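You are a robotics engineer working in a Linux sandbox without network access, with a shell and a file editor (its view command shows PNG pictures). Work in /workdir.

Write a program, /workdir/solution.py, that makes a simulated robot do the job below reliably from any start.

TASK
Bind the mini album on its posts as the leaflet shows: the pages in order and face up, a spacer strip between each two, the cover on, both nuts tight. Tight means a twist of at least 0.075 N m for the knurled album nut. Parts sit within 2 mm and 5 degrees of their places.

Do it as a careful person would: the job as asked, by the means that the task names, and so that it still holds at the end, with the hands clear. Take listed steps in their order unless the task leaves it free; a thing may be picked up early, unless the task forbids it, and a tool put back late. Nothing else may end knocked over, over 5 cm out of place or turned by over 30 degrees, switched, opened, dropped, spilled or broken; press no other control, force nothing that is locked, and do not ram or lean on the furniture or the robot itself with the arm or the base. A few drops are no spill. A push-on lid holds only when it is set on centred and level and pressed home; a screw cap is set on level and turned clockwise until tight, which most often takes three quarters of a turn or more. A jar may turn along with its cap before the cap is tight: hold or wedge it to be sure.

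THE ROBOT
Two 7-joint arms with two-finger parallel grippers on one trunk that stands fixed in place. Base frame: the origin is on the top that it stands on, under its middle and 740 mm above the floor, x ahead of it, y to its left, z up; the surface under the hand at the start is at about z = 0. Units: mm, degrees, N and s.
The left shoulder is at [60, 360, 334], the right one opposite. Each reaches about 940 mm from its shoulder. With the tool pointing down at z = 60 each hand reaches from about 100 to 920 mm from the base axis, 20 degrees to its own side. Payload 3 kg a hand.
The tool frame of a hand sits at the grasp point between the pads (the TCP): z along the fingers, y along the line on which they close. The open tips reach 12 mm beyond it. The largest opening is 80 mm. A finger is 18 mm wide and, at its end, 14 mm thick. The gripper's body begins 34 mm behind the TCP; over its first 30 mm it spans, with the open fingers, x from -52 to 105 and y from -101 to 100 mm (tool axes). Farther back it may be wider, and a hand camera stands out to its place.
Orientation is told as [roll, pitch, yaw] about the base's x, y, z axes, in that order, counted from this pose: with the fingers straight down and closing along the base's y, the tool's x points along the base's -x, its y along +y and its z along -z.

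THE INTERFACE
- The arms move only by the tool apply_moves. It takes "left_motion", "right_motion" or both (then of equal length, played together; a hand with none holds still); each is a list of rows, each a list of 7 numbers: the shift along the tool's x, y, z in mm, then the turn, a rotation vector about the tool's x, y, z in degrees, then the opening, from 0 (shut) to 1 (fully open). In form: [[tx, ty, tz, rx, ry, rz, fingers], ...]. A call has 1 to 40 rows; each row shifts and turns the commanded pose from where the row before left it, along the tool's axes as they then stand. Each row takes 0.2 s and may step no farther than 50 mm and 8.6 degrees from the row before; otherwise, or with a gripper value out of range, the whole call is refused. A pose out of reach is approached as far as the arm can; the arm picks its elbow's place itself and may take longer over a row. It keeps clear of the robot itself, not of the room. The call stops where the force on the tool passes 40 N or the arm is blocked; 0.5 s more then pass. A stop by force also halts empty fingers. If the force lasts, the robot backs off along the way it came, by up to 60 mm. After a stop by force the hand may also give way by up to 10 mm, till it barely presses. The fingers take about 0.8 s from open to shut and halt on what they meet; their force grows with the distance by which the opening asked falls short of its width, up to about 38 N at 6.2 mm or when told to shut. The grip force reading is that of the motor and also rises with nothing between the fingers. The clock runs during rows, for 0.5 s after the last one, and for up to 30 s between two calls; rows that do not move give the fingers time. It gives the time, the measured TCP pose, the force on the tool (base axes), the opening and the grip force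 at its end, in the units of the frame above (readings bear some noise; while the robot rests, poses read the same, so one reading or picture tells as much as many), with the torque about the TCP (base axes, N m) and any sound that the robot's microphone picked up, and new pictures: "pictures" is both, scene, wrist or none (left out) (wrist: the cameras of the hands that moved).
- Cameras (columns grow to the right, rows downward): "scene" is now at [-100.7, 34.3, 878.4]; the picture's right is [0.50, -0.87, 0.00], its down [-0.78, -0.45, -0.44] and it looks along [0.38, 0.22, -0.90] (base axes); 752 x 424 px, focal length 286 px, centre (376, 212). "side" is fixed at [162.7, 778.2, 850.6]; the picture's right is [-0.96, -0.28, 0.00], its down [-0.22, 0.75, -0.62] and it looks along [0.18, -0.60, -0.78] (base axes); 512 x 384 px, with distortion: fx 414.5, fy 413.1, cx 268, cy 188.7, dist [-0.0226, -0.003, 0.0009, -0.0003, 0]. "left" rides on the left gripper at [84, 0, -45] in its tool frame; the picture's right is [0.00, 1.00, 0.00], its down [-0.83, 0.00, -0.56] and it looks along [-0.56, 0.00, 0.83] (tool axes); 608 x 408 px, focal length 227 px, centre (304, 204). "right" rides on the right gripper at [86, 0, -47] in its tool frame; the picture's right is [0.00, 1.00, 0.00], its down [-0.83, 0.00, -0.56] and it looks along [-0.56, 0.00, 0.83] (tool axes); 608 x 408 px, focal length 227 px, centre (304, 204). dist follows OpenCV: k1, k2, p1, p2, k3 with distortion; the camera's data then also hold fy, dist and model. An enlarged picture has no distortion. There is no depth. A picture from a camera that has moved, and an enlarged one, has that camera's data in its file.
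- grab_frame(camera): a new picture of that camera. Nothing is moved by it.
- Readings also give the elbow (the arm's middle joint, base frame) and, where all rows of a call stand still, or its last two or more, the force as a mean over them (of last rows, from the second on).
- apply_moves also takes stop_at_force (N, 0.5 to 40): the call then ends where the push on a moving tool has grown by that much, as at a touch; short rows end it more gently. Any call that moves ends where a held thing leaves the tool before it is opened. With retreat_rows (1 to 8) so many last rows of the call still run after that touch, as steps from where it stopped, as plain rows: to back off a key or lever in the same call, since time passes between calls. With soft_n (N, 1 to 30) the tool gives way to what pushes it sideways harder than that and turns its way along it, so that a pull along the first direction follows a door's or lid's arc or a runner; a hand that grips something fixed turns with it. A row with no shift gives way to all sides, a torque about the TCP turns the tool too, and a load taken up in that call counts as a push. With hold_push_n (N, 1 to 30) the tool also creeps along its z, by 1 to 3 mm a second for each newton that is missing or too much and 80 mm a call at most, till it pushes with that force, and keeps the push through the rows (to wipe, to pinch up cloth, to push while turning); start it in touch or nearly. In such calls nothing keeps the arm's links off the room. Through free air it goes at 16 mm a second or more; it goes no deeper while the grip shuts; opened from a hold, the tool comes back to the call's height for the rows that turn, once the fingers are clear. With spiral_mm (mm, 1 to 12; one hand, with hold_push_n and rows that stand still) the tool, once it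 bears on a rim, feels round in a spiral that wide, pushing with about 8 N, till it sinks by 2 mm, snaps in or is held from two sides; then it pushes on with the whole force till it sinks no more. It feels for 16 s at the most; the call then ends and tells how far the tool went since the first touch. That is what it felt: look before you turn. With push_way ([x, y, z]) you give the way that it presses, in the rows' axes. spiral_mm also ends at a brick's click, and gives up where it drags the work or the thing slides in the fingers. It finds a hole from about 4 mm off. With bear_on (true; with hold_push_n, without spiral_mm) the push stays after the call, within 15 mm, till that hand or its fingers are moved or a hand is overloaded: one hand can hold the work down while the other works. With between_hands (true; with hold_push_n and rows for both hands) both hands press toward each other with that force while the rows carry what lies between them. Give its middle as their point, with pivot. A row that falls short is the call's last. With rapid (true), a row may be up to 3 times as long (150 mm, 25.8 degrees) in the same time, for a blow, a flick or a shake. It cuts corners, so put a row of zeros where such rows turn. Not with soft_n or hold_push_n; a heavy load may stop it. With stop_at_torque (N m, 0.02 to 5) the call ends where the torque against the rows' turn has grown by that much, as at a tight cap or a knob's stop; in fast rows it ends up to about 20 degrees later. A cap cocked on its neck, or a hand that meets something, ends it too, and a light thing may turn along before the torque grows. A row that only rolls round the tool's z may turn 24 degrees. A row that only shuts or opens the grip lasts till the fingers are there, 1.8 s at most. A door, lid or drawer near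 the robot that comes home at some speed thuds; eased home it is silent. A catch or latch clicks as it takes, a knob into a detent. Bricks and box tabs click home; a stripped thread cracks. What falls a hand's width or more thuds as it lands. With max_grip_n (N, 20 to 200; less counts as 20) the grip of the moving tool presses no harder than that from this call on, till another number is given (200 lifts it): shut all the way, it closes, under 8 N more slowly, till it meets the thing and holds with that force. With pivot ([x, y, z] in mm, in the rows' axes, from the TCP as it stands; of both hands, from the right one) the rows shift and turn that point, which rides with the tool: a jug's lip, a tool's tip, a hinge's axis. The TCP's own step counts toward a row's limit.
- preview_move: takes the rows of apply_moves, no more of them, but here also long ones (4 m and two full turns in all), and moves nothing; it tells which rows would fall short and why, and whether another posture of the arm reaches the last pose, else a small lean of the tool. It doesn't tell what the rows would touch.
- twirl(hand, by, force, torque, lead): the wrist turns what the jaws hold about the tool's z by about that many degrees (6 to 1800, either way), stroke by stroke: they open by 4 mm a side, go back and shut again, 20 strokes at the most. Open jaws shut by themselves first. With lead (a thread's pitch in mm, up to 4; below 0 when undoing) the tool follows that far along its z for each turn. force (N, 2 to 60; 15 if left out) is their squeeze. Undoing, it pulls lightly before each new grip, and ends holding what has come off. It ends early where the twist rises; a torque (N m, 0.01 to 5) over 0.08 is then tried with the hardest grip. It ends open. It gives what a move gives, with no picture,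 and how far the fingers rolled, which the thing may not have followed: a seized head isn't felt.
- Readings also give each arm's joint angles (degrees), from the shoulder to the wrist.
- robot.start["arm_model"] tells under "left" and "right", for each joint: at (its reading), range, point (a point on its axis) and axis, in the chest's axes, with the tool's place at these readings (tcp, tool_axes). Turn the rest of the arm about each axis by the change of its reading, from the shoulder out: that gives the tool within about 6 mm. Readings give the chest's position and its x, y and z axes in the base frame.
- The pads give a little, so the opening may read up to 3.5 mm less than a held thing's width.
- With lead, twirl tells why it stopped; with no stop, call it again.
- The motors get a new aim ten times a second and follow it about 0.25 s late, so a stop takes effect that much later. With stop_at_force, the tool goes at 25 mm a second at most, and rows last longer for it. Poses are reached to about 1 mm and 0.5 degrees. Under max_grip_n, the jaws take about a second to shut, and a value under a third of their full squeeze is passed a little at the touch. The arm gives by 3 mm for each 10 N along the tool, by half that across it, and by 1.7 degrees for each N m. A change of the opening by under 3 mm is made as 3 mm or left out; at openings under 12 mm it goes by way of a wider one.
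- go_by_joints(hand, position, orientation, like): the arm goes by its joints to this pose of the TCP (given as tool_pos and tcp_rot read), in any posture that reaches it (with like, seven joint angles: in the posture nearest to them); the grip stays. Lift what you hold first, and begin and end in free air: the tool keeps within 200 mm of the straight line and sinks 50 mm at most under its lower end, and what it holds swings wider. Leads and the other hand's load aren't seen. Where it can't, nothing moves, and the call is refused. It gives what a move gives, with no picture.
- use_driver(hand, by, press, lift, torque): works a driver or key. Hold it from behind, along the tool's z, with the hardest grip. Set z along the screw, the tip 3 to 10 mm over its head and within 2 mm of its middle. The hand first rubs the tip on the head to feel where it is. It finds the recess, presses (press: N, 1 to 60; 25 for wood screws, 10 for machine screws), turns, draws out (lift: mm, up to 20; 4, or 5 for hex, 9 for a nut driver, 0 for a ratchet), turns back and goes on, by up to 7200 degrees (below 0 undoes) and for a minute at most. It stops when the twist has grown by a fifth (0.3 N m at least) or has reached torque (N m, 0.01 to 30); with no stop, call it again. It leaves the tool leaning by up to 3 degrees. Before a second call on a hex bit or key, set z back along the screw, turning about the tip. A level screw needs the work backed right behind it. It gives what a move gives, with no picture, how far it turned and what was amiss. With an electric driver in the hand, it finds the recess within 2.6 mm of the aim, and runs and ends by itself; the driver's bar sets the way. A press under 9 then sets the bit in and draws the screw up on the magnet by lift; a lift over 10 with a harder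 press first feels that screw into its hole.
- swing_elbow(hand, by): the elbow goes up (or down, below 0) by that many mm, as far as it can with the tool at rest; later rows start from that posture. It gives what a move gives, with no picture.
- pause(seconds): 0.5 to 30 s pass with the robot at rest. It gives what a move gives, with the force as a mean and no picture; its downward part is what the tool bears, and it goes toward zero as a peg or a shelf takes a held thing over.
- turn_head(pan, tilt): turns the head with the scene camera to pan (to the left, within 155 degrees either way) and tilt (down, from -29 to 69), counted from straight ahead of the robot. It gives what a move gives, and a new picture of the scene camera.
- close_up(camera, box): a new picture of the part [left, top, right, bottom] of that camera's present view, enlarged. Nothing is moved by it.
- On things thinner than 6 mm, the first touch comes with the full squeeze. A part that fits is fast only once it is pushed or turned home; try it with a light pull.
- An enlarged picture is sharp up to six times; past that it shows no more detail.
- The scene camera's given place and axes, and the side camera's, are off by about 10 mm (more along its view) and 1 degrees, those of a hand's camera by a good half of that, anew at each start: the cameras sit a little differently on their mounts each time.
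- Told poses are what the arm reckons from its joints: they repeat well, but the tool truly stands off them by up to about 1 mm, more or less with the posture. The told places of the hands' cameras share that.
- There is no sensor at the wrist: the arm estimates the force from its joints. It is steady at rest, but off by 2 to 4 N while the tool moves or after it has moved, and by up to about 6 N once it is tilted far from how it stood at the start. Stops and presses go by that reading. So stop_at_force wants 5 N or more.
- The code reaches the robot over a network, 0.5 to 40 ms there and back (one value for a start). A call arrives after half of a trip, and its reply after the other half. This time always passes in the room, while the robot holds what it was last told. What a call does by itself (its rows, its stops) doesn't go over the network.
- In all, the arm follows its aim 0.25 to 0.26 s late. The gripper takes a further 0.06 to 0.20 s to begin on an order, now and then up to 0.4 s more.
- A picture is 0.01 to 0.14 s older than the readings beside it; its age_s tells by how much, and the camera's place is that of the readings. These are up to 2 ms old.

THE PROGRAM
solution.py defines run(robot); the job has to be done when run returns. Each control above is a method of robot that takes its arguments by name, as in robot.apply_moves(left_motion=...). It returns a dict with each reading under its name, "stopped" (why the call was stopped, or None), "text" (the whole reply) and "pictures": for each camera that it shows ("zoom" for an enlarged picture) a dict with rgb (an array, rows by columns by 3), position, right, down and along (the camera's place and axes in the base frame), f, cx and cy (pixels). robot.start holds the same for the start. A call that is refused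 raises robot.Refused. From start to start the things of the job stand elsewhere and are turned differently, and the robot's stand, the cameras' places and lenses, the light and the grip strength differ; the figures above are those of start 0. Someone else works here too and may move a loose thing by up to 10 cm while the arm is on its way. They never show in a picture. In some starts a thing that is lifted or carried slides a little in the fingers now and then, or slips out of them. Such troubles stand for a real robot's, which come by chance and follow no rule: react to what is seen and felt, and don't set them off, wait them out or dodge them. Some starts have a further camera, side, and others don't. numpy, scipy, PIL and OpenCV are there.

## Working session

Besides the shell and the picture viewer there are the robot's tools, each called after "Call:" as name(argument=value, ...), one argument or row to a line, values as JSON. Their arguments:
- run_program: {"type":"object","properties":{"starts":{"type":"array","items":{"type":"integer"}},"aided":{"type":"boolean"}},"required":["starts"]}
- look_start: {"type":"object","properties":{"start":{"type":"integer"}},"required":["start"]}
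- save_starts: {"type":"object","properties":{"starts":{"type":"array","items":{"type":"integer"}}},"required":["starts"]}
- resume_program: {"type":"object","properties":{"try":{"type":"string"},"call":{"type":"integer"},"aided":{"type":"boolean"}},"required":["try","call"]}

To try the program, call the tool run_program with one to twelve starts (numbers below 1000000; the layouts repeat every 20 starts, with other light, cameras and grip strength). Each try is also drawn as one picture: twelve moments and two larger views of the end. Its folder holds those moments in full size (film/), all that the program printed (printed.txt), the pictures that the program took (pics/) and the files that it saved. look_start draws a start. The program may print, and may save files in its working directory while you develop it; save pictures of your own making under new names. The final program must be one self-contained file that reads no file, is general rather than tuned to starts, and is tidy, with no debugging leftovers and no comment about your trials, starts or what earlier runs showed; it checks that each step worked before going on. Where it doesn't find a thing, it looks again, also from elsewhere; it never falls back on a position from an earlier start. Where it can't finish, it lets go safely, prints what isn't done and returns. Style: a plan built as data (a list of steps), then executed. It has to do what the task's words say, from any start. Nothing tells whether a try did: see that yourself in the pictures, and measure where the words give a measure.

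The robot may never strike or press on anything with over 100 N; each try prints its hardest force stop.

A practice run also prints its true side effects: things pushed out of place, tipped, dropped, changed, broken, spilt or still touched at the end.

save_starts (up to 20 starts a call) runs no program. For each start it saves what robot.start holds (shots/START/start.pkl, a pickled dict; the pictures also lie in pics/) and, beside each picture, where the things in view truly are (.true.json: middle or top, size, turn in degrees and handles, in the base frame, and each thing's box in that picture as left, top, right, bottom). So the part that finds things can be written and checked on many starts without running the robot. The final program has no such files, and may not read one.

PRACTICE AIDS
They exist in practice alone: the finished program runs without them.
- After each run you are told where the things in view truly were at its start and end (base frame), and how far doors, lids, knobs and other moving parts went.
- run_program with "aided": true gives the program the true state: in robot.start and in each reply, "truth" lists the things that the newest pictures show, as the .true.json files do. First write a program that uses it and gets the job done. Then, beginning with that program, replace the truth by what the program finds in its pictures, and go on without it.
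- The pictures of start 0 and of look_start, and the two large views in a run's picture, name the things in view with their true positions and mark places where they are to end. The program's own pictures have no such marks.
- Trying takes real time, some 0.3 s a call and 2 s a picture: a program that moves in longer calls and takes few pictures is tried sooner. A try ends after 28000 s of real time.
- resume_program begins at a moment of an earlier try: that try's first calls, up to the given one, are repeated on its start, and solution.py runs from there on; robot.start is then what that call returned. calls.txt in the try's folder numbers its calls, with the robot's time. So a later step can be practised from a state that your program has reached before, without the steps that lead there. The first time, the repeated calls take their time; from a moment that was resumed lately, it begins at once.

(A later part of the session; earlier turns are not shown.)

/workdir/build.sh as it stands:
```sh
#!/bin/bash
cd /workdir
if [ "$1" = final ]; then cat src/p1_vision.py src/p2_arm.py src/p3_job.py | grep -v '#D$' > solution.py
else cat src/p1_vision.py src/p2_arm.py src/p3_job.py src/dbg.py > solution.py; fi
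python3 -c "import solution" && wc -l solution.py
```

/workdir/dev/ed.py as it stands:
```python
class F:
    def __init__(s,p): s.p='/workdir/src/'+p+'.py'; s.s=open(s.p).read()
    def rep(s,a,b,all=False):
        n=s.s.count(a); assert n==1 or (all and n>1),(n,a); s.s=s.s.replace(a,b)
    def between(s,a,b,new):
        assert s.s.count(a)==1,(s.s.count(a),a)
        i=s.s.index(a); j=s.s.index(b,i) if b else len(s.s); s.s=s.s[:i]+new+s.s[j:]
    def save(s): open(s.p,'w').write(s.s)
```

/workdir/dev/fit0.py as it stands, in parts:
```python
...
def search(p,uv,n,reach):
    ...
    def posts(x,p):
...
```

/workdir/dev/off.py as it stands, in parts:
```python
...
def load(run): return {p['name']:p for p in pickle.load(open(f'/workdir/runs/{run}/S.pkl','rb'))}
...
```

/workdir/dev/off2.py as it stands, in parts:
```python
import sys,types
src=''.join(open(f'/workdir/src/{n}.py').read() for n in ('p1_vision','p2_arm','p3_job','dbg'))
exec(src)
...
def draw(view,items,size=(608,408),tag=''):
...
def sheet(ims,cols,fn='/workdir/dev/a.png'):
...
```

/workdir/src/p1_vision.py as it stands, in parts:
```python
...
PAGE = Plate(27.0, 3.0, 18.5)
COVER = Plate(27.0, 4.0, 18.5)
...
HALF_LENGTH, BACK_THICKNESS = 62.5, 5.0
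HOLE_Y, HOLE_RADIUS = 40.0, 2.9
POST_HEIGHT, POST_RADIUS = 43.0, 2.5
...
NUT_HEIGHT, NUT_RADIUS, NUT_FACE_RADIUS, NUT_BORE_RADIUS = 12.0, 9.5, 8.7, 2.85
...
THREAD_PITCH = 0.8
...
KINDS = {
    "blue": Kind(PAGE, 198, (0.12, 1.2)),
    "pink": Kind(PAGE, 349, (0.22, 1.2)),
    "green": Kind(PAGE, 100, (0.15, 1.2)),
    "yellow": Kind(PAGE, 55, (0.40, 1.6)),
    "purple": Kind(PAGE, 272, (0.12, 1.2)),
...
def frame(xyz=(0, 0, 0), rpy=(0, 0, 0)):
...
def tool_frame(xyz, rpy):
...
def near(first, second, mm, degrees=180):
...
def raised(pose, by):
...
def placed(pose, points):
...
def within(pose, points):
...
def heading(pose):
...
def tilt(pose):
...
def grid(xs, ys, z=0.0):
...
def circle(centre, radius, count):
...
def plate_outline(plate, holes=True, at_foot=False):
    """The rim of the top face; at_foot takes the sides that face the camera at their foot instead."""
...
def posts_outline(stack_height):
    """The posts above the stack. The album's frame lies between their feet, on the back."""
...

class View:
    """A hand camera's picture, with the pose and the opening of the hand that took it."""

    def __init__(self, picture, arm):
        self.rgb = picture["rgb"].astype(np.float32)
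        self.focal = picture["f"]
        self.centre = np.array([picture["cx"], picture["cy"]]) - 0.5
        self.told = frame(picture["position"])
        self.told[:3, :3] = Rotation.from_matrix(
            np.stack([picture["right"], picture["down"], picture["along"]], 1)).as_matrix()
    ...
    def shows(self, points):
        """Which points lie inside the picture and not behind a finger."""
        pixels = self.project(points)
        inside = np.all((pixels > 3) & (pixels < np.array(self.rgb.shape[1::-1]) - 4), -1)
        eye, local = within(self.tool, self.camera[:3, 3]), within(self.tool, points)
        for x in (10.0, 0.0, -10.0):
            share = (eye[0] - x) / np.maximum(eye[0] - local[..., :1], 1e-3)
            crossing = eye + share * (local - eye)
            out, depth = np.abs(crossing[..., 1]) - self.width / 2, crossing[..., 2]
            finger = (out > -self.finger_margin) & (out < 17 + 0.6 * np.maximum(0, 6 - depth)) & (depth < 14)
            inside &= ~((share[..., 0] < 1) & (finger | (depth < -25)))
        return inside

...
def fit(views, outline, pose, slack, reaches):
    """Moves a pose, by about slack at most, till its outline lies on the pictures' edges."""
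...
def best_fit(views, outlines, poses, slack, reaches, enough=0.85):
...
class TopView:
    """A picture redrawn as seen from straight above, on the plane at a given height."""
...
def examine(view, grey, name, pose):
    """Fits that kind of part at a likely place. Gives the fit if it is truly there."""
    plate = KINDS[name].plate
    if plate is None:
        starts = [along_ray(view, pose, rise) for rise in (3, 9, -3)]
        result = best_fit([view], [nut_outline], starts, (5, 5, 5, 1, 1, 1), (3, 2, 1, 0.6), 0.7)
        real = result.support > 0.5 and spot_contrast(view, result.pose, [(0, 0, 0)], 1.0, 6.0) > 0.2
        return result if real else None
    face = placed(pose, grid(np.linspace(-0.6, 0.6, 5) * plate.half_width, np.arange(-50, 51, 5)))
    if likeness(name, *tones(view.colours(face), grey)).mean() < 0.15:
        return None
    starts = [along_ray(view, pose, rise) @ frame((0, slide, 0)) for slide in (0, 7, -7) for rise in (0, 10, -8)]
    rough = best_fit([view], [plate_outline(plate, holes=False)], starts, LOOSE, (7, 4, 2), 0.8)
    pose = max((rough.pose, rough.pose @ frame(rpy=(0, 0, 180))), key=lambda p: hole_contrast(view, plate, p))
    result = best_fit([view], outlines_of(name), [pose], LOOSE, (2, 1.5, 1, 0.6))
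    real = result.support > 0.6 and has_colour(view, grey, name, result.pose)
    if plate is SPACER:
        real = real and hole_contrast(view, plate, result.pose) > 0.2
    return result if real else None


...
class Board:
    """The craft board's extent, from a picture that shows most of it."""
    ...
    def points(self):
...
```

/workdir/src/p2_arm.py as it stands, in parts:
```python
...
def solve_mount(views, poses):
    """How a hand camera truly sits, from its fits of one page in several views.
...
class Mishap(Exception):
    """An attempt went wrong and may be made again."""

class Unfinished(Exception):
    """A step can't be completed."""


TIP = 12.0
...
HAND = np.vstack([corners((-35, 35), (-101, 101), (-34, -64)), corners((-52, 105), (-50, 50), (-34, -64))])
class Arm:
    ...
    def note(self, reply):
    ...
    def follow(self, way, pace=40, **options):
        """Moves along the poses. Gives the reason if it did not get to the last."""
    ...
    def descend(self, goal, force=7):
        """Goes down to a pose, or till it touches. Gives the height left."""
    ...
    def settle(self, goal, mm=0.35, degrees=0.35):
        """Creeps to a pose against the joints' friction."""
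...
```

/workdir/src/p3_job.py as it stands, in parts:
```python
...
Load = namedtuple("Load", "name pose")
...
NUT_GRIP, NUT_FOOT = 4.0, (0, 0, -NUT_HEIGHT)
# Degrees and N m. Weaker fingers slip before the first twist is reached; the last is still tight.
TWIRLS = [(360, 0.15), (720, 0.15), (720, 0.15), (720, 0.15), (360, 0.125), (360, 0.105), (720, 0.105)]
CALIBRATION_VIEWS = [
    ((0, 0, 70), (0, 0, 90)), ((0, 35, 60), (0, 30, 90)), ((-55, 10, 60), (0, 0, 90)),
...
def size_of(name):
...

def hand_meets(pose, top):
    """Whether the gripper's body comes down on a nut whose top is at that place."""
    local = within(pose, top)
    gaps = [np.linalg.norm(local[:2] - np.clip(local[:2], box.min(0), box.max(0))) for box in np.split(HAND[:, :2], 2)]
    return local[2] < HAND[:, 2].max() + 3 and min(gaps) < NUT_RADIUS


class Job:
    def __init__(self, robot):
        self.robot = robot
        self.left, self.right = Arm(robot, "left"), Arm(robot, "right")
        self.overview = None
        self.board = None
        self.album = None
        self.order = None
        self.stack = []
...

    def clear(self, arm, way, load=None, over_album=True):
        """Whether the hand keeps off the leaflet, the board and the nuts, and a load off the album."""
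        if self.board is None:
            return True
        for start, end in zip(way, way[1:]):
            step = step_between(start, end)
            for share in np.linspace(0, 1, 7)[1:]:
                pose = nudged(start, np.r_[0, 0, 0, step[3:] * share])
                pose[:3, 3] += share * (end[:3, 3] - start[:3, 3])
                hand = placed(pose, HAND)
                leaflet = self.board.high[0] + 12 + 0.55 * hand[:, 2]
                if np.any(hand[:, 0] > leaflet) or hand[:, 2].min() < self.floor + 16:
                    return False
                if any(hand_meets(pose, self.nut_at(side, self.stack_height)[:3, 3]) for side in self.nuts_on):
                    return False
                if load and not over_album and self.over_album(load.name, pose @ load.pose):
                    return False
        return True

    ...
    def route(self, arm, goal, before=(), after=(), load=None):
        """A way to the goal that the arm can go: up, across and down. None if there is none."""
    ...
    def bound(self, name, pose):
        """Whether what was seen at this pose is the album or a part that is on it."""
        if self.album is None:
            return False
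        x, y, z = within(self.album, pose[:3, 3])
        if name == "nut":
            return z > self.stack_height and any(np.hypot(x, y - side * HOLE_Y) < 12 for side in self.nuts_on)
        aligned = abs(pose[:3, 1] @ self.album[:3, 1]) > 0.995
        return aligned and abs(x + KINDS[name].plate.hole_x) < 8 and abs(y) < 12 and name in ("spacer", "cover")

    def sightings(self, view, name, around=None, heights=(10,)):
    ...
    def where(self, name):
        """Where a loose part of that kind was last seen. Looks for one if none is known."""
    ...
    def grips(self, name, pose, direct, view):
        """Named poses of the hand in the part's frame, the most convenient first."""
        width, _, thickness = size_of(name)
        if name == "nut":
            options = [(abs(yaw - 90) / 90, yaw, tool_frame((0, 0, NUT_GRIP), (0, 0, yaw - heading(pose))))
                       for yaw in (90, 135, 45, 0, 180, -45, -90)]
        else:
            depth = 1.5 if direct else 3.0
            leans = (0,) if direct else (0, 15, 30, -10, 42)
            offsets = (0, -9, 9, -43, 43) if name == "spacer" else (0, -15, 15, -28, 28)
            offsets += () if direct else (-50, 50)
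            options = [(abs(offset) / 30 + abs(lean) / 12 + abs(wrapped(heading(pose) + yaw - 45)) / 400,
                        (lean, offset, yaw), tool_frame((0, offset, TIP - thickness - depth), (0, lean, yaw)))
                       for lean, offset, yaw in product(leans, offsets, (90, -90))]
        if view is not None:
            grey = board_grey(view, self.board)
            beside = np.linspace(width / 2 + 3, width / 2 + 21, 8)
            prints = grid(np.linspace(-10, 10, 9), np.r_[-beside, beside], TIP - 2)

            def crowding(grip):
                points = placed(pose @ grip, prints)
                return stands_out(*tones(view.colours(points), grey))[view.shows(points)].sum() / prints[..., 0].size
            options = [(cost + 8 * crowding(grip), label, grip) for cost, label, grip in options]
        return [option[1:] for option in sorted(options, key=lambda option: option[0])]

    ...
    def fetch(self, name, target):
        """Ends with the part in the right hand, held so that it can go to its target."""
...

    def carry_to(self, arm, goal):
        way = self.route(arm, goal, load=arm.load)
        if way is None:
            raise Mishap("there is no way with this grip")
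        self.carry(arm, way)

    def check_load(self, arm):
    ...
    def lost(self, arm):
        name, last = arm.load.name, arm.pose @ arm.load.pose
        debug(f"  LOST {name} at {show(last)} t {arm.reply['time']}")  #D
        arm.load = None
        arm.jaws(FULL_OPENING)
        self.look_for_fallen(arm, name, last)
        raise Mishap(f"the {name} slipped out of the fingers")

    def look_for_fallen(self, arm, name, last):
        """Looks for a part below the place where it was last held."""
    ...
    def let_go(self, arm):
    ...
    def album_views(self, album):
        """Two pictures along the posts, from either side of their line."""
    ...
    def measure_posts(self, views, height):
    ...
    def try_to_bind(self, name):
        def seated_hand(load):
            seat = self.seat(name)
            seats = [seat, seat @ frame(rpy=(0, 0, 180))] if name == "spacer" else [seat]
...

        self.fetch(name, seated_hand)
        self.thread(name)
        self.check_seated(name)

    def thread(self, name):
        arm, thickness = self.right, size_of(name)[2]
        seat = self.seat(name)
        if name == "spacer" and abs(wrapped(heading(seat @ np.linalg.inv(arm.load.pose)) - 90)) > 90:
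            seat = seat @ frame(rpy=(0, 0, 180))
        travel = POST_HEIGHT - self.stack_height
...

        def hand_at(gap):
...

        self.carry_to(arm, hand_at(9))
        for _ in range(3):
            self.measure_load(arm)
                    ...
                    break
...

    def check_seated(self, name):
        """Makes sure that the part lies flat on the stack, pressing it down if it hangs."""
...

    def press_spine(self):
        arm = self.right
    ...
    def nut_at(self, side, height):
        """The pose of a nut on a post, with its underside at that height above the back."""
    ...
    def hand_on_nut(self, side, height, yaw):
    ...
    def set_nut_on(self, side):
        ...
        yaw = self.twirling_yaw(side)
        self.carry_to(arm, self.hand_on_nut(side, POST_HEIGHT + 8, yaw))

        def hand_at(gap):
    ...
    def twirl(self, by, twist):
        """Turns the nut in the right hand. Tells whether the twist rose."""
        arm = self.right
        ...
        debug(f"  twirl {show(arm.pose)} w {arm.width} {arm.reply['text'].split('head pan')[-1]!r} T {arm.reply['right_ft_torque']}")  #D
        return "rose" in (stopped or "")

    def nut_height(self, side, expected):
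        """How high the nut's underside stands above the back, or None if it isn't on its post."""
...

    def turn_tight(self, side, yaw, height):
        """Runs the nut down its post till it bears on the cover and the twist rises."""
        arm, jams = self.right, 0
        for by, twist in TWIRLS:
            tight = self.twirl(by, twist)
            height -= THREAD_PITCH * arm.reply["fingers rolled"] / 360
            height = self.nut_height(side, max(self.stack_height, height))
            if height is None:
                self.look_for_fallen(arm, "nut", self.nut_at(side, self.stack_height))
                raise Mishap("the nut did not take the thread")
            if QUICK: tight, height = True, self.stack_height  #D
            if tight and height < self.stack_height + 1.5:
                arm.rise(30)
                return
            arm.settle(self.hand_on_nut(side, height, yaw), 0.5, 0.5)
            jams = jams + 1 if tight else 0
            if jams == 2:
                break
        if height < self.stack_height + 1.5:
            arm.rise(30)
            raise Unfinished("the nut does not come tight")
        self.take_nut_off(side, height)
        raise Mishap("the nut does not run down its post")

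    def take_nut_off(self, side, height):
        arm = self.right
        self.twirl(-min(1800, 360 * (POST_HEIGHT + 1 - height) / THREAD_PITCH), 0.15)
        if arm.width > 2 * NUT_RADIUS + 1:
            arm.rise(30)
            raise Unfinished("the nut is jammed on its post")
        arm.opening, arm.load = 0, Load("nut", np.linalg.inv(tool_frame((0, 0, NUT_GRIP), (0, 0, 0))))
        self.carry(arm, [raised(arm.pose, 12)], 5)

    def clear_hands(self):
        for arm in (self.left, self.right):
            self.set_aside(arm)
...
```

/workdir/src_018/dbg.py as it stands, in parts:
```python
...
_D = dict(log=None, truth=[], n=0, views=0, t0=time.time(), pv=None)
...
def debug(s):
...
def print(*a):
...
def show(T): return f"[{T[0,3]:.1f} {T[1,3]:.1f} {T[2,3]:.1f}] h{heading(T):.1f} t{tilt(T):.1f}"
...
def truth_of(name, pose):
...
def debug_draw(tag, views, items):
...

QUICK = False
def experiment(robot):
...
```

View /workdir/dev/a.png

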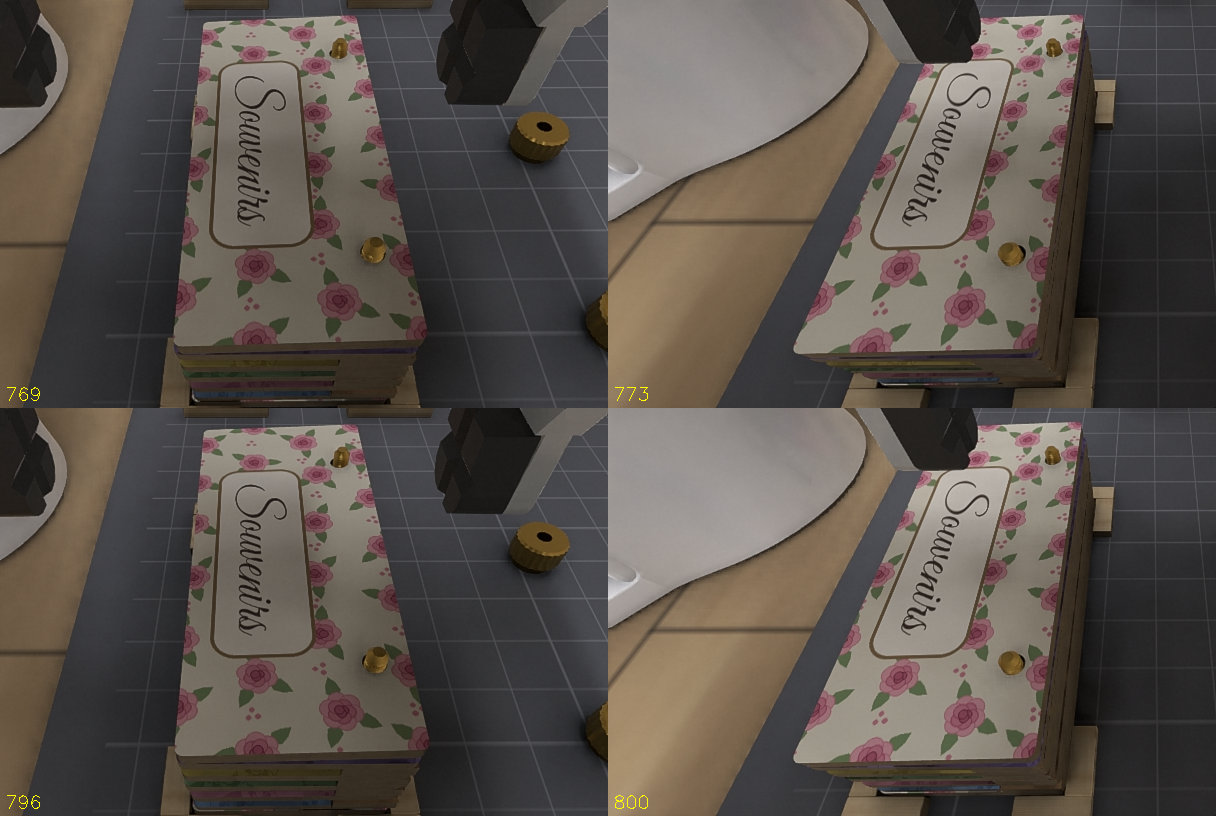

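View /workdir/dev/b.png

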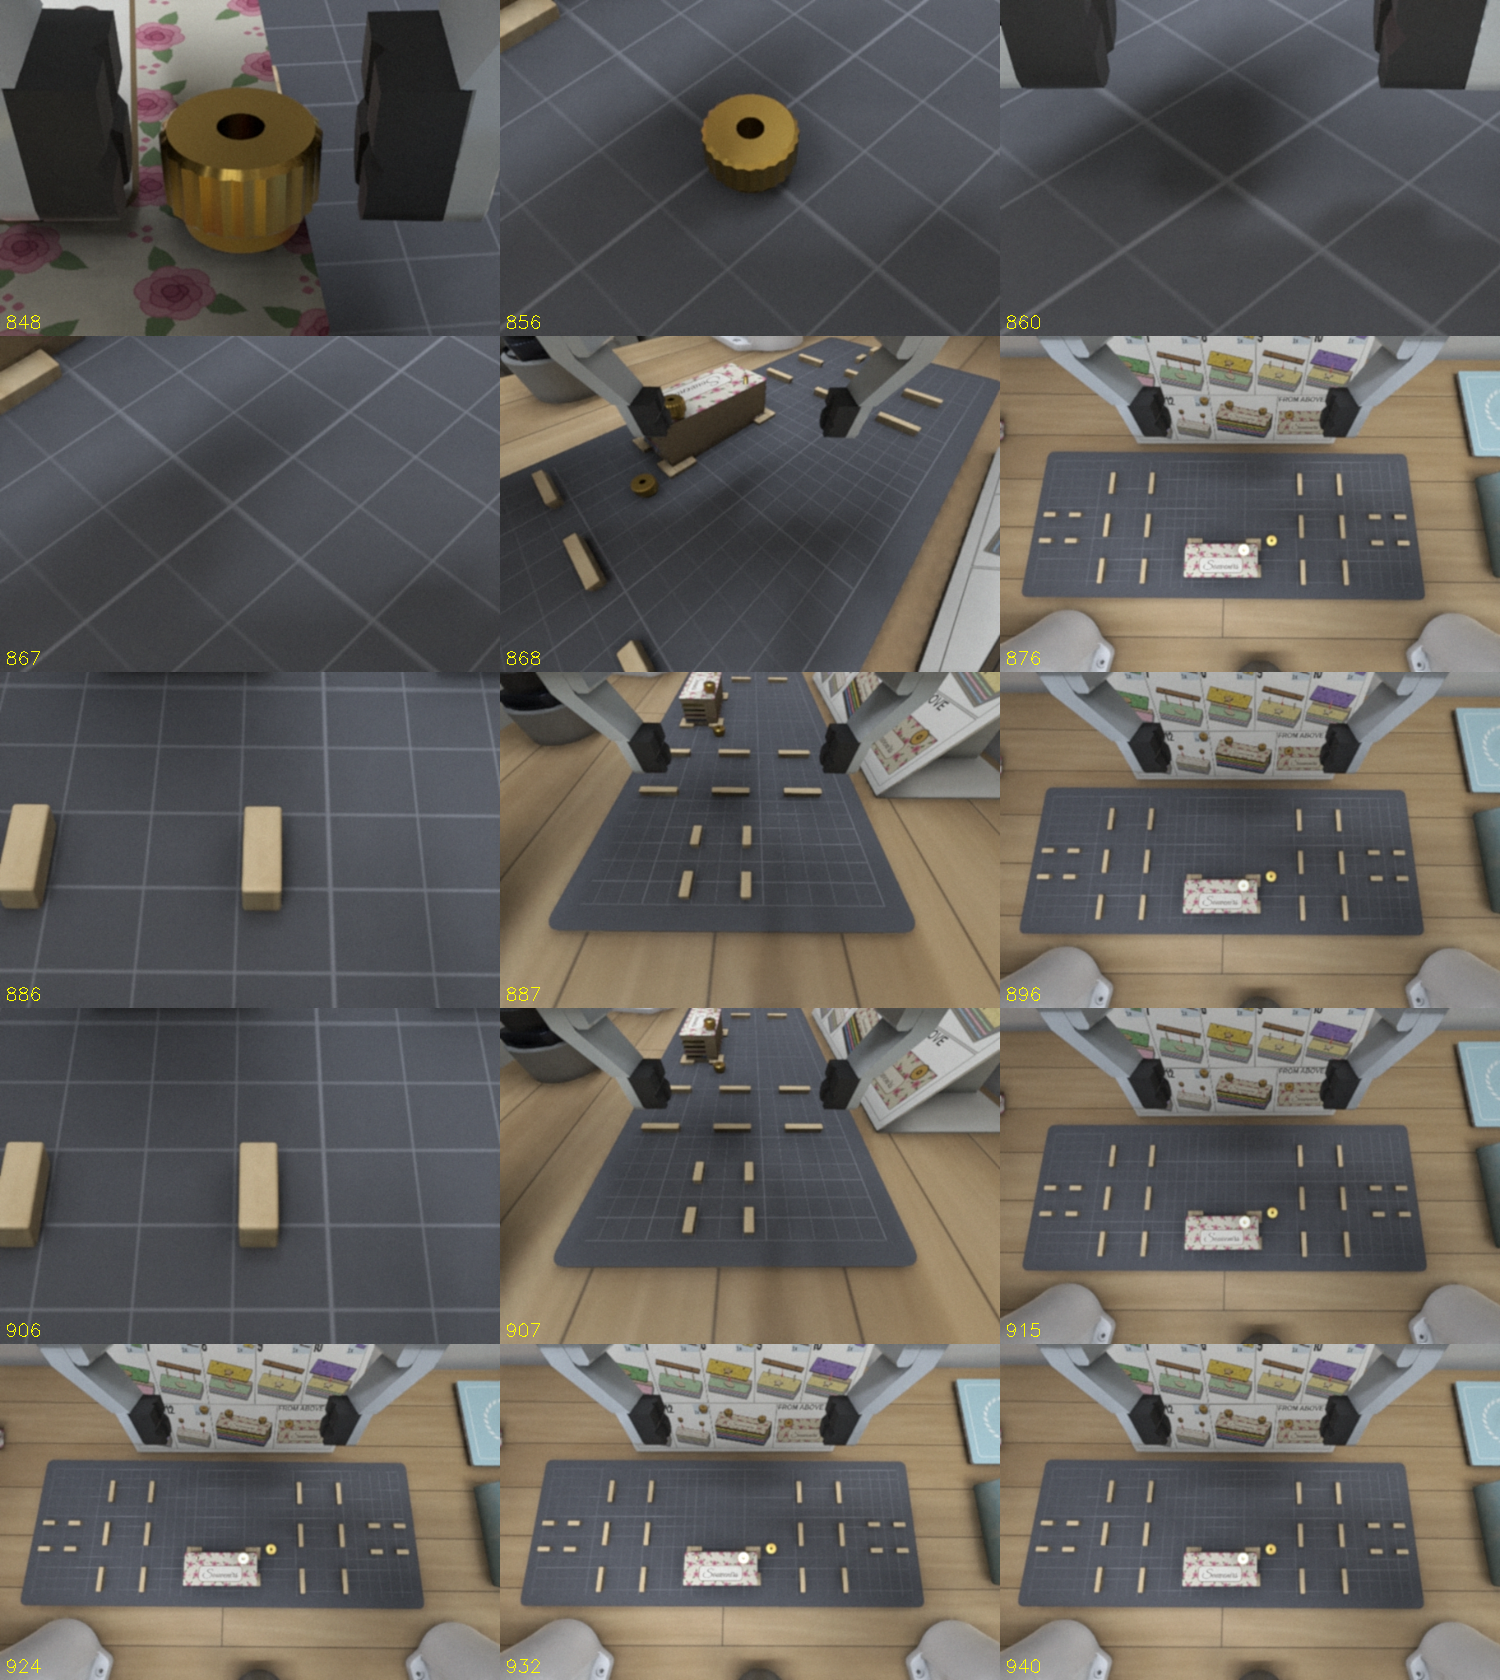

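```bash
cd /workdir; python3 - <<'E'
import glob,re,numpy as np
np.set_printoptions(precision=2,suppress=True,linewidth=200)
for d in sorted(glob.glob('runs/01[78]*')):
    L=open(d+'/log.txt').read()
    tops=[(m[1],float(m[2]),*map(float,m[3].split()),float(m[4])) for m in re.finditer(r'  top (\w+) s ([\d.]+) off \[(.*?)\] tilt ([\d.]+)',L)]
    A=np.array([t[1:] for t in tops])
    c=[t for t in tops if t[0]=='cover']
    nuts=[float(m[1]) for m in re.finditer(r'  nut s [\d.]+ \S+ \S+ (\S+)',L)]
    print(d[5:],'min s %.2f'%A[:,0].min(),'max xy %.2f'%np.hypot(A[:,1],A[:,2]).max(),'z',A[:,3].round(1),'tilt %.1f'%A[:,4].max(),'cover s',c[-1][1],'nut',nuts[-1], re.search(r'posts \[\S+ \S+ (\S+)\]',L)[1])
E
```

```text
017_start17 min s 0.79 max xy 0.92 z [ 0.  -0.3  0.1  0.1 -0.   0.3  0.3  0.1 -0.   0.4] tilt 0.6 cover s 0.79 nut 40.1 11.5
017_start19 min s 0.72 max xy 1.11 z [0.1 0.1 1.  1.4 0.6 0.7 0.6 0.4 0.4 0. ] tilt 0.8 cover s 0.72 nut 40.7 11.8
017_start26 min s 0.78 max xy 1.32 z [-0.1 -0.3 -0.5 -0.1  0.  -0.5 -0.4  0.1 -0.3 -0.3] tilt 0.9 cover s 0.94 nut 39.8 18.2
017_start28 min s 0.92 max xy 1.19 z [-0.1 -0.6 -0.  -0.3  0.1  0.3  0.1  0.2  0.2  0. ] tilt 0.7 cover s 0.93 nut 40.1 11.1
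017_start37 min s 0.87 max xy 0.91 z [-0.6 -0.  -0.   0.2 -0.2  0.3  0.2  0.1 -0.3  0. ] tilt 1.0 cover s 0.94 nut 40.0 11.0
017_start39 min s 0.90 max xy 1.17 z [-0.4 -0.  -0.4  0.3  0.   0.5  0.2  0.4 -0.2  0.1] tilt 0.7 cover s 0.94 nut 40.0 11.5
017_start6 min s 0.80 max xy 1.14 z [ 0.1  0.3 -0.1  0.  -0.   0.9  0.5  0.5  0.1  2.1  0.2] tilt 1.8 cover s 0.94 nut 40.3 12.0
017_start8 min s 0.86 max xy 1.01 z [-0.5  0.2  0.3 -0.1  0.2  0.4  0.   0.1 -0.  -0.3] tilt 0.8 cover s 0.91 nut 39.9 11.3
018_start22 min s 0.78 max xy 1.40 z [-0.5 30.  -0.2 -0.2 -0.4 -0.1 -0.2 -0.2  0.3 -0.2  0.1] tilt 2.6 cover s 0.92 nut 35.9 11.7
018_start23 min s 0.85 max xy 1.17 z [ 0.2 -0.1  0.   0.9  0.2  0.8  0.2  0.5  0.   1.4] tilt 1.3 cover s 0.93 nut 36.2 11.4
018_start25 min s 0.84 max xy 0.77 z [ 0.5  0.2  0.4 -0.   0.7  0.6  0.5  0.3  0.7  2.   0.4] tilt 1.7 cover s 0.93 nut 36.0 10.7
018_start33 min s 0.79 max xy 1.91 z [-0.3 -0.1  0.6  0.4  0.4  0.2 -0.2  0.3  0.1  1.4] tilt 1.1 cover s 0.91 nut 35.9 11.6
018_start34 min s 0.81 max xy 2.04 z [-0.5  0.5 -0.5  0.6 -0.4 -0.4  0.4  0.2 -0.1 -0.1  0.1] tilt 1.1 cover s 0.92 nut 35.9 11.7
018_start35 min s 0.89 max xy 1.56 z [0.5 0.5 0.6 0.2 0.3 0.2 0.4 0.5 0.  0. ] tilt 1.0 cover s 0.96 nut 36.2 11.5
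018_start38 min s 0.89 max xy 1.24 z [-0.6 -0.3 -0.4  0.5 -0.2 -0.1 -0.1 -0.2 -0.2 -0.3] tilt 0.8 cover s 0.94 nut 35.6 11.3
018_start57 min s 0.81 max xy 1.17 z [-0.2 -0.5  0.1  0.2 -0.4  0.3 -0.1  0.1  0.1 -0.3] tilt 0.6 cover s 0.92 nut 35.8 11.4
018_start59 min s 0.76 max xy 1.55 z [ 0.3  0.4  0.   0.1  0.2  0.  -0.1 -0.1 -0.2 -0.2] tilt 1.0 cover s 0.76 nut 35.9 12.5
018_start79 min s 0.90 max xy 1.40 z [-0.8 -0.5  0.2  0.  -0.3  0.1  0.1 -0.2 -0.  -0.4] tilt 0.7 cover s 0.96 nut 36.0 11.4
```

```bash
cd /workdir; for r in 018_start25 018_start23 018_start33 017_start6 018_start34; do echo == $r; grep -B1 -A1 "top cover\|top purple" runs/$r/log.txt | grep -v "^--" | cut -c1-170; done; grep "posts" runs/017_start26/log.txt | head -3
```

```text
== 018_start25
  posts [298.6 171.4 10.7] h-0.1 t0.0 s 0.95  TRUE [281.0, 171.0, 30.0] y-90.0 t0 z[6.0, 53.0]
  top purple s 1.00 off [ 0.44 -0.02  0.73] tilt 0.3  TRUE [281.0, 172.0, 41.0] y-90.0 t1 z[39.0, 43.0]
    drawn d042
  posts [298.5 171.8 10.7] h-0.1 t0.0 s 0.80  TRUE [280.0, 171.0, 30.0] y-90.0 t0 z[6.0, 53.0]
  top cover s 0.93 off [-0.74 -0.11  2.03] tilt 1.7  TRUE [280.0, 171.0, 45.0] y-90.0 t2 z[43.0, 48.0]
    drawn d046
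  posts [298.8 171.6 10.7] h-0.1 t0.0 s 0.91  TRUE [280.0, 171.0, 30.0] y-90.0 t0 z[6.0, 53.0]
  top cover s 0.93 off [ 0.18 -0.68  0.36] tilt 0.4  TRUE [280.0, 171.0, 44.0] y-90.0 t1 z[42.0, 47.0]
    drawn d047
== 018_start23
  posts [300.1 171.5 11.4] h-0.1 t0.0 s 0.92  TRUE [280.0, 171.0, 30.0] y-90.0 t0 z[6.0, 53.0]
  top purple s 0.98 off [0.34 0.47 0.  ] tilt 0.8  TRUE [280.0, 172.0, 41.0] y-90.0 t1 z[39.0, 43.0]
    drawn d044
  posts [300.3 171.3 11.4] h-0.2 t0.0 s 0.82  TRUE [280.0, 171.0, 30.0] y-90.0 t0 z[6.0, 53.0]
  top cover s 0.93 off [0.7  0.05 1.37] tilt 1.3  TRUE [281.0, 172.0, 45.0] y-90.0 t1 z[42.0, 49.0]
    drawn d048
== 018_start33
  posts [298.1 171.2 11.6] h0.5 t0.0 s 0.95  TRUE [280.0, 171.0, 30.0] y-90.0 t0 z[6.0, 53.0]
  top purple s 0.86 off [0.5  0.08 0.06] tilt 0.5  TRUE [280.0, 171.0, 41.0] y-90.0 t1 z[39.0, 43.0]
    drawn d044
  posts [298.4 171.0 11.6] h0.4 t0.0 s 0.91  TRUE [281.0, 171.0, 30.0] y-90.0 t0 z[6.0, 53.0]
  top cover s 0.91 off [0.69 0.06 1.44] tilt 1.1  TRUE [281.0, 171.0, 45.0] y-90.0 t1 z[42.0, 49.0]
    drawn d048
== 017_start6
  posts [248.1 271.7 12.0] h0.3 t0.0 s 0.90  TRUE [230.0, 270.0, 30.0] y-90.0 t0 z[6.0, 53.0]
  top purple s 0.87 off [0.75 0.34 0.09] tilt 1.3  TRUE [230.0, 271.0, 41.0] y-90.0 t1 z[39.0, 43.0]
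    drawn d049
  posts [248.1 271.7 12.0] h0.3 t0.0 s 0.81  TRUE [230.0, 270.0, 30.0] y-90.0 t0 z[6.0, 53.0]
  top cover s 0.90 off [-0.16  0.47  2.08] tilt 1.8  TRUE [230.0, 271.0, 45.0] y-90.0 t2 z[43.0, 48.0]
    drawn d053
  posts [248.2 271.7 12.0] h0.3 t0.0 s 0.87  TRUE [230.0, 270.0, 30.0] y-90.0 t0 z[6.0, 53.0]
  top cover s 0.94 off [0.11 0.33 0.15] tilt 0.7  TRUE [230.0, 271.0, 44.0] y-90.0 t1 z[42.0, 47.0]
    drawn d054
== 018_start34
  posts [298.8 171.0 11.8] h0.0 t0.0 s 0.92  TRUE [280.0, 171.0, 30.0] y-90.0 t0 z[6.0, 53.0]
  top purple s 0.98 off [ 0.7   0.15 -0.11] tilt 0.8  TRUE [281.0, 171.0, 41.0] y-90.0 t1 z[39.0, 43.0]
    drawn d045
  posts [298.7 170.6 11.8] h0.0 t0.0 s 0.85  TRUE [281.0, 171.0, 30.0] y-90.0 t0 z[6.0, 53.0]
  top cover s 0.92 off [ 0.05 -0.82  0.07] tilt 0.3  TRUE [281.0, 170.0, 44.0] y-90.0 t0 z[42.0, 47.0]
    drawn d049
Step 6: find the posts   [157s]
  back [374.2 79.9 18.2] h-0.1 t0.0 posts [357.4 87.2 18.2] h-180.0 t0.0 s 0.24
  back [229.2 269.7 11.6] h-0.1 t0.0 posts [247.7 269.9 11.6] h-0.0 t0.0 s 0.84
```

```bash
cd /workdir; cat >> dev/off2.py <<'E'
import json,glob,os
CAM=np.eye(4); CAM[:3,:3]=np.array([[0,1,0],[-0.829,0,-0.559],[-0.559,0,0.829]]).T; CAM[:3,3]=(86,0,-47)
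def pic(run,n,mount=np.eye(4),width=80):
    f=glob.glob(f'/workdir/runs/{run}/pics/{n:03d}_*.png')[0]
    p=json.load(open(f[:-3]+'json')); p['rgb']=cv2.imread(f)[...,::-1]
    T=frame(p['position']); T[:3,:3]=Rotation.from_matrix(np.stack([p['right'],p['down'],p['along']],1)).as_matrix()
    return View(p,types.SimpleNamespace(pose=T@np.linalg.inv(CAM),width=width,mount=mount))
def pic_numbers(run): return sorted(int(os.path.basename(f).split('_')[0]) for f in glob.glob(f'/workdir/runs/{run}/pics/*.png'))
def mount_of(run,name,spot):
    ns=[n for n in pic_numbers(run) if n>0]; ov=pic(run,ns[0]); board=Board(ov); vs=[];ps=[]
    for n in ns[2:11]:
        v=pic(run,n); f=TopView(v,17,board,np.array(spot)).sightings(name,4)
        if f: vs.append(v); ps.append(f[0].pose)
    return solve_mount(vs,ps)[0],board
E
cat > dev/t106.py <<'E'
exec(open('/workdir/dev/off2.py').read())
run='019_start106'
mount,board=mount_of(run,'blue',(290,80,17))
album=frame((248.8,270.6,11.5),(0,0,0.3)); plate=COVER
ims=[]
for a,b in ((759,760),(769,773),(782,786),(796,800)):
    views=[pic(run,n,mount) for n in (a,b)]
    seat=album@frame((-18.5,0,35)); spine=frame((18.5,0,0))
    outline=plate_outline(plate,holes=False)
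    for rise,droop in ((0,0),(4,0),(5,6)):
        pose,share=fit(views,outline,seat@spine@frame((0,0,rise),(0,-droop,0))@np.linalg.inv(spine),(1,1,3,3,3,1),(3,2,1,0.6))
        print(a,rise,round(share,2),within(seat@spine,(pose@spine)[:3,3]),tilt(pose))
        if rise==0 and a>760: ims+=[draw(v,[(outline,pose)]) for v in views]
sheet(ims,2)
E
python3 dev/t106.py
```

```text
  mount [-2.58  2.41 -0.94  0.25 -0.21  0.45] page [290.3 79.6 17.2] h-0.1 t0.1 miss [0.15 0.03 0.16 0.16 0.08 0.16 0.17 0.24 0.23] doubt 0.17
759 0 0.59 [-0.65 -2.64  2.57] 3.6437531482707346
759 4 0.86 [ 0.56 -0.51  6.29] 0.18458998616323663
759 5 0.85 [ 0.51 -0.55  6.36] 0.28972956262486105
769 0 0.92 [0.09 0.01 1.57] 1.732936681900436
769 4 0.92 [0.09 0.01 1.58] 1.7335979613674302
769 5 0.92 [0.09 0.01 1.58] 1.7423478311141363
782 0 0.91 [-0.2   0.33  1.51] 1.5839028375758295
782 4 0.91 [-0.2   0.33  1.51] 1.5834214945759364
782 5 0.91 [-0.2   0.33  1.51] 1.5923941278010951
796 0 0.89 [-0.13  0.24  1.84] 1.7555790456694425
796 4 0.89 [-0.13  0.24  1.84] 1.7554052701995009
796 5 0.89 [-0.13  0.24  1.85] 1.7688428433716883
```

```bash
cd /workdir; cp -r src src_019; python3 - <<'E'
exec(open('/workdir/dev/ed.py').read())
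f=F('p1_vision')
f.rep('''class View:
''','''def in_finger(local, opening, margin):
    """Which points, in the tool's axes, lie within a finger as seen along the tool's x."""
    out, depth = np.abs(local[..., 1]) - opening / 2, local[..., 2]
    return (out > -margin) & (out < 17 + 0.6 * np.maximum(0, 6 - depth)) & (depth < 14)


class View:
''')
f.rep('''            out, depth = np.abs(crossing[..., 1]) - self.width / 2, crossing[..., 2]
            finger = (out > -self.finger_margin) & (out < 17 + 0.6 * np.maximum(0, 6 - depth)) & (depth < 14)
            inside &= ~((share[..., 0] < 1) & (finger | (depth < -25)))
''','''            hidden = in_finger(crossing, self.width, self.finger_margin) | (crossing[..., 2] < -25)
            inside &= ~((share[..., 0] < 1) & hidden)
''')
f.rep('''for slide in (0, 7, -7) for rise in (0, 10, -8)]
''','''for slide in (0, 7, -7) for rise in (0, 10, -8)]
    starts += [pose @ frame(rpy=(roll, pitch, 0)) for roll, pitch in ((18, 0), (-18, 0), (0, 25), (0, -25))]
''')
f.save()
f=F('p2_arm')
f.rep('''class Unfinished(Exception):''','''class Slip(Mishap):
    """A part has left the fingers."""


class Unfinished(Exception):''')
f.save()
f=F('p3_job')
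f.between('TWIRLS = [','CALIBRATION_VIEWS','''TWIRLS = [(360, 0.15), (720, 0.15), (720, 0.15), (720, 0.15), (360, 0.15),
          (360, 0.125), (360, 0.125), (360, 0.105), (720, 0.105), (360, 0.105)]
''')
f.between('def hand_meets(','class Job:','''def body_meets(hand, points):
    """Whether the gripper's body comes down on any of the points."""
    local = within(hand, points[..., None, :])
    low, high = (extreme(HAND.reshape(2, -1, 3), 1) + (0, 0, 1) for extreme in (np.min, np.max))
    return np.any(np.all(local < high, -1) & np.all(local[..., :2] > low[:, :2], -1))


def fingers_meet(hand, opening, points):
    local = within(hand, points)
    return np.any(in_finger(local, opening, 1) & (np.abs(local[:, 0]) < 11) & (local[:, 2] < TIP - 6))


''')
f.rep('''    def clear(self, arm, way, load=None, over_album=True):
        """Whether the hand keeps off the leaflet, the board and the nuts, and a load off the album."""
        if self.board is None:
            return True
''','''    def album_top(self):
        """Points all over the top of the album: on the stack, and on the posts or their nuts."""
        if self.album is None:
            return np.zeros((0, 3))
        stack = grid(np.linspace(-1, 1, 10) * PAGE.half_width - PAGE.hole_x,
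                     np.linspace(-1, 1, 20) * HALF_LENGTH, self.stack_height).reshape(-1, 3)
        caps = [circle((0, side * HOLE_Y, self.stack_height + NUT_HEIGHT + 2), NUT_RADIUS, 12) if side in self.nuts_on
                else circle((0, side * HOLE_Y, POST_HEIGHT - 2), POST_RADIUS, 4) for side in (-1, 1)]
        return placed(self.album, np.vstack([stack, np.vstack(caps)[:, :3]]))

    def clear(self, arm, way, load=None, over_album=True):
        """Whether the hand keeps off the leaflet, the board and the album, and a load from over the album."""
        if self.board is None:
            return True
        album = self.album_top()
''')
f.rep('''                if np.any(hand[:, 0] > leaflet) or hand[:, 2].min() < self.floor + 16:
                    return False
                if any(hand_meets(pose, self.nut_at(side, self.stack_height)[:3, 3]) for side in self.nuts_on):
                    return False
''','''                if np.any(hand[:, 0] > leaflet) or hand[:, 2].min() < self.floor + 16 or body_meets(pose, album):
                    return False
''')
f.rep('''        aligned = abs(pose[:3, 1] @ self.album[:3, 1]) > 0.995
        return aligned and abs(x + KINDS[name].plate.hole_x) < 8 and abs(y) < 12 and name in ("spacer", "cover")
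''','''        return name == "cover" and not self.stack and abs(x + COVER.hole_x) < 8 and abs(y) < 12
''')
f.rep('"""Whether what was seen at this pose is the album or a part that is on it."""','"""Whether what was seen at this pose is the album\'s back or a nut that is on its post."""')
f.between('''        width, _, thickness = size_of(name)
        if name == "nut":
            options''','''            offsets = (0, -9''','''        width, _, thickness = size_of(name)
        leans = (0,) if direct else (0, 15, 30, -10, 42)
        if name == "nut":
            upright = tool_frame((0, 0, 2 * NUT_GRIP), (0, 0, 0))
            options = [(abs(yaw - 90) / 90 + abs(lean) / 12, (lean, yaw),
                        frame((0, 0, -NUT_GRIP), (0, lean, yaw - heading(pose))) @ upright)
                       for lean, yaw in product(leans, (90, 135, 45, 0, 180, -45, -90, -135))]
        else:
            depth = 1.5 if direct else 3.0
''')
f.rep('''        if view is not None:
            grey = board_grey''','''        album = self.album_top()
        options = [option for option in options if not fingers_meet(pose @ option[2], width + 14, album)]
        if view is not None:
            grey = board_grey''')
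f.rep('''    def carry_to(self, arm, goal):
        way = self.route(arm, goal, load=arm.load)
        if way is None:
            raise Mishap("there is no way with this grip")
        self.carry(arm, way)
''','''    def carry_to(self, arm, goal, via=(), pace=25):
        """Carries the load to the goal, by way of the given poses if the arm can."""
        for first, *after in ([*via, goal], [goal]):
            way = self.route(arm, first, after=after, load=arm.load)
            if way:
                return self.carry(arm, way + after, pace)
        raise Mishap("there is no way with this grip")
''')
f.rep('raise Mishap(f"the {name} slipped out of the fingers")','raise Slip(f"the {name} slipped out of the fingers")')
f.rep('''        self.thread(name)
        self.check_seated(name)
''','''        try:
            self.thread(name)
        except Slip:
            if self.top_part(name) is None:
                raise
            self.known[name] = [pose for pose in self.known[name] if not near(pose, self.seat(name), 40)]
        self.check_seated(name)
''')
f.rep('''        self.carry_to(arm, hand_at(9))
''','''        aside = np.clip(within(seat, (arm.pose @ arm.load.pose)[:3, 3]) @ seat[:3, :3].T @ self.album[:3, 1], -115, 115)
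        beside_posts = [frame(self.album[:3, :3] @ (-15, y, 0)) @ hand_at(9) for y in (aside, 0)]
        self.carry_to(arm, hand_at(9), via=beside_posts)
''')
f.rep('''        aside = np.clip(within(seat, (arm.pose @ arm.load.pose)[:3, 3]) @ seat[:3, :3].T @ self.album[:3, 1], -115, 115)
''','''        aside = np.clip(within(self.album, (arm.pose @ arm.load.pose)[:3, 3])[1], -115, 115)
''')
f.between('    def check_seated(self, name):','    def press_spine','''    def top_part(self, name):
        """How far that part hangs above its seat and how it tilts, or None if it isn't on the posts."""
        plate, views = KINDS[name].plate, self.album_views(self.album)
        seat, spine = self.seat(name), frame((plate.hole_x, 0, 0))
        starts = [seat @ spine @ frame((0, 0, rise), (0, -droop, 0)) @ np.linalg.inv(spine)
                  for rise, droop in ((0, 0), (4, 0), (5, 6), (10, 12), (18, 15), (26, 15), (12, 0), (30, 0))]
        outline = plate_outline(plate, holes=False)
        pose, share = best_fit(views, [outline], starts, (1, 1, 3, 3, 3, 1), (3, 2, 1, 0.6), 0.8)
        x, y, hang = within(seat @ spine, (pose @ spine)[:3, 3])
        debug(f"  top {name} s {share:.2f} off {np.round([x, y, hang], 2)} tilt {tilt(pose):.1f}" + truth_of(name, pose))  #D
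        debug_draw("top_" + name, views, [(outline, pose), (posts_outline(self.stack_height + plate.thickness), self.album)])  #D
        if share < 0.55 or np.hypot(x, y) > 3.5 or not -2 < hang < POST_HEIGHT - self.stack_height - 2:
            return None
        self.measure_posts(views, self.stack_height + plate.thickness + max(0, hang))
        return hang, tilt(pose)

    def check_seated(self, name):
        """Makes sure that the part lies on the stack, pressing it down if it hangs.

        What little gap is left after that, the nuts will close.
        """
        for leeway in (1.8, 1.8, 3.0, 3.0):
            top = self.top_part(name)
            if top and top[0] < leeway and top[1] < 2 * leeway:
                return
            self.press_spine()
        raise Unfinished(f"the {name} does not lie flat on the stack")

''')
f.rep('''        self.carry_to(arm, self.hand_on_nut(side, POST_HEIGHT + 8, yaw))''','''        self.carry_to(arm, self.hand_on_nut(side, POST_HEIGHT + 8, yaw), pace=10)''')
f.between('    def turn_tight(self','    def clear_hands','''    def turn_tight(self, side, yaw, height):
        """Runs the nut down its post till it bears on the cover and a further twirl can't turn it."""
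        arm, jams = self.right, 0
        for by, twist in TWIRLS:
            rose, rolled = self.twirl(by, twist)
            height = self.nut_height(side, max(self.stack_height, height - THREAD_PITCH * rolled / 360))
            if height is None:
                self.look_for_fallen(arm, "nut", self.nut_at(side, self.stack_height))
                raise Mishap("the nut did not take the thread")
            if QUICK: rose, rolled, height = True, 0, self.stack_height  #D
            stalled, down = rose and rolled < 45, height < self.stack_height + 3
            if stalled and down:
                arm.rise(30)
                return
            arm.settle(self.hand_on_nut(side, height, yaw), 0.5, 0.5)
            jams = jams + 1 if stalled else 0
            if jams == 2:
                break
        if down:
            arm.rise(30)
            raise Unfinished("the nut does not come tight")
        self.take_nut_off()
        raise Mishap("the nut does not run down its post")

    def take_nut_off(self):
        arm = self.right
        for _ in range(6):
            self.twirl(-720, 0.15)
            if arm.width < 2 * NUT_RADIUS + 1:
                arm.opening, arm.load = 0, Load("nut", np.linalg.inv(tool_frame((0, 0, NUT_GRIP), (0, 0, 0))))
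                return self.carry(arm, [raised(arm.pose, 12)], 5)
        arm.rise(30)
        raise Unfinished("the nut is jammed on its post")

''')
f.rep('Tells whether the twist rose."""','Tells whether the twist rose, and how far the fingers rolled."""')
f.rep('return "rose" in (stopped or "")','return "rose" in (stopped or ""), arm.reply["fingers rolled"]')
f.save()
E
cat >> src/dbg.py <<'E'

INJECT = True
_carry, _set_nut_on, _fetch = Job.carry, Job.set_nut_on, Job.fetch
def _rng(job):
    if 'rng' not in _D:
        _D['rng'] = np.random.default_rng(int(job.robot.start['pictures']['left']['rgb'][:50].sum())); _D['done'] = set()
    return _D['rng']
def carry(self, arm, way, pace=25):
    rng = _rng(self); key = (len(self.stack), len(self.nuts_on)); name = arm.load.name
    length = sum(np.linalg.norm(b[:3, 3] - a[:3, 3]) for a, b in zip([arm.pose] + way, way))
    if INJECT and key not in _D['done'] and length > 60 and np.abs(within(self.album, way[-1][:3, 3])[:2]).max() < 50:
        _D['done'].add(key)
        if name == 'nut' or rng.random() < 0.45:
            back = rng.uniform(0, 70) if name == 'nut' else rng.uniform(0, 15) if rng.random() < 0.25 else rng.uniform(15, 130)
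            rows = arm.rows(way, pace); left = back
            while np.linalg.norm(rows[-1][:3]) < left and len(rows) > 1: left -= np.linalg.norm(rows.pop()[:3])
            k = max(0, 1 - left / max(1e-6, np.linalg.norm(rows[-1][:3])))
            rows[-1] = [v * k for v in rows[-1][:6]] + [(size_of(name)[0] + 12) / 80]
            for i in range(0, len(rows), 40): arm.note(self.robot.apply_moves(**{arm.side + '_motion': rows[i:i + 40]}))
            arm.opening = size_of(name)[0] + 12
            print(f'  INJECT drop {name} back {back:.0f} stack {self.stack_height}')
            self.lost(arm)
    return _carry(self, arm, way, pace)
def set_nut_on(self, side):
    rng = _rng(self)
    if INJECT and side == 1 and 'moved' not in _D:
        _D['moved'] = True; old = self.where('nut')
        self.fetch('nut', lambda load: [self.hand_on_nut(side, POST_HEIGHT, 90)])
        spots = [(22, -40), (24, 0), (25, -70), (-10, -85), (20, 60), (180, 0), (-5, 88)]
        x, y = spots[rng.integers(len(spots))]; arm = self.right
        place = frame((*placed(self.album, (x, y, 0))[:2], self.floor + 12))
        for yaw in ((0, 180) if abs(y) < 62 else (90, 45, 0)):
            goal = place @ tool_frame((0, 0, NUT_GRIP + 4), (0, 0, yaw))
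            way = self.route(arm, raised(goal, 40), load=arm.load)
            if way and not arm.follow(way + [raised(goal, 12)], 25):
                arm.descend(goal); break
        print(f'  INJECT move nut {x} {y}', show(arm.pose))
        self.let_go(arm); self.known['nut'] = [old]
    return _set_nut_on(self, side)
Job.carry, Job.set_nut_on = carry, set_nut_on
E
sed -i 's/^QUICK = False/QUICK = True/' src/dbg.py; ./build.sh; python3 - <<'E'
exec(open('/workdir/dev/off2.py').read())
h=tool_frame((0,0,22),(0,0,0))
for p in ((0,0,50),(0,0,56),(0,90,60),(0,110,60),(-100,0,60),(60,0,60),(45,0,60),(45,60,60)): print(p,body_meets(h,np.array([p],float)))
print(body_meets(h,np.zeros((0,3))),fingers_meet(h,30,np.zeros((0,3))),fingers_meet(h,30,np.array([[0,20,20.]])),fingers_meet(h,30,np.array([[0,20,12.]])))
E
```

```text
1760 solution.py
(0, 0, 50) False
(0, 0, 56) True
(0, 90, 60) True
(0, 110, 60) False
(-100, 0, 60) True
(60, 0, 60) False
(45, 0, 60) True
(45, 60, 60) False
False False True False
```

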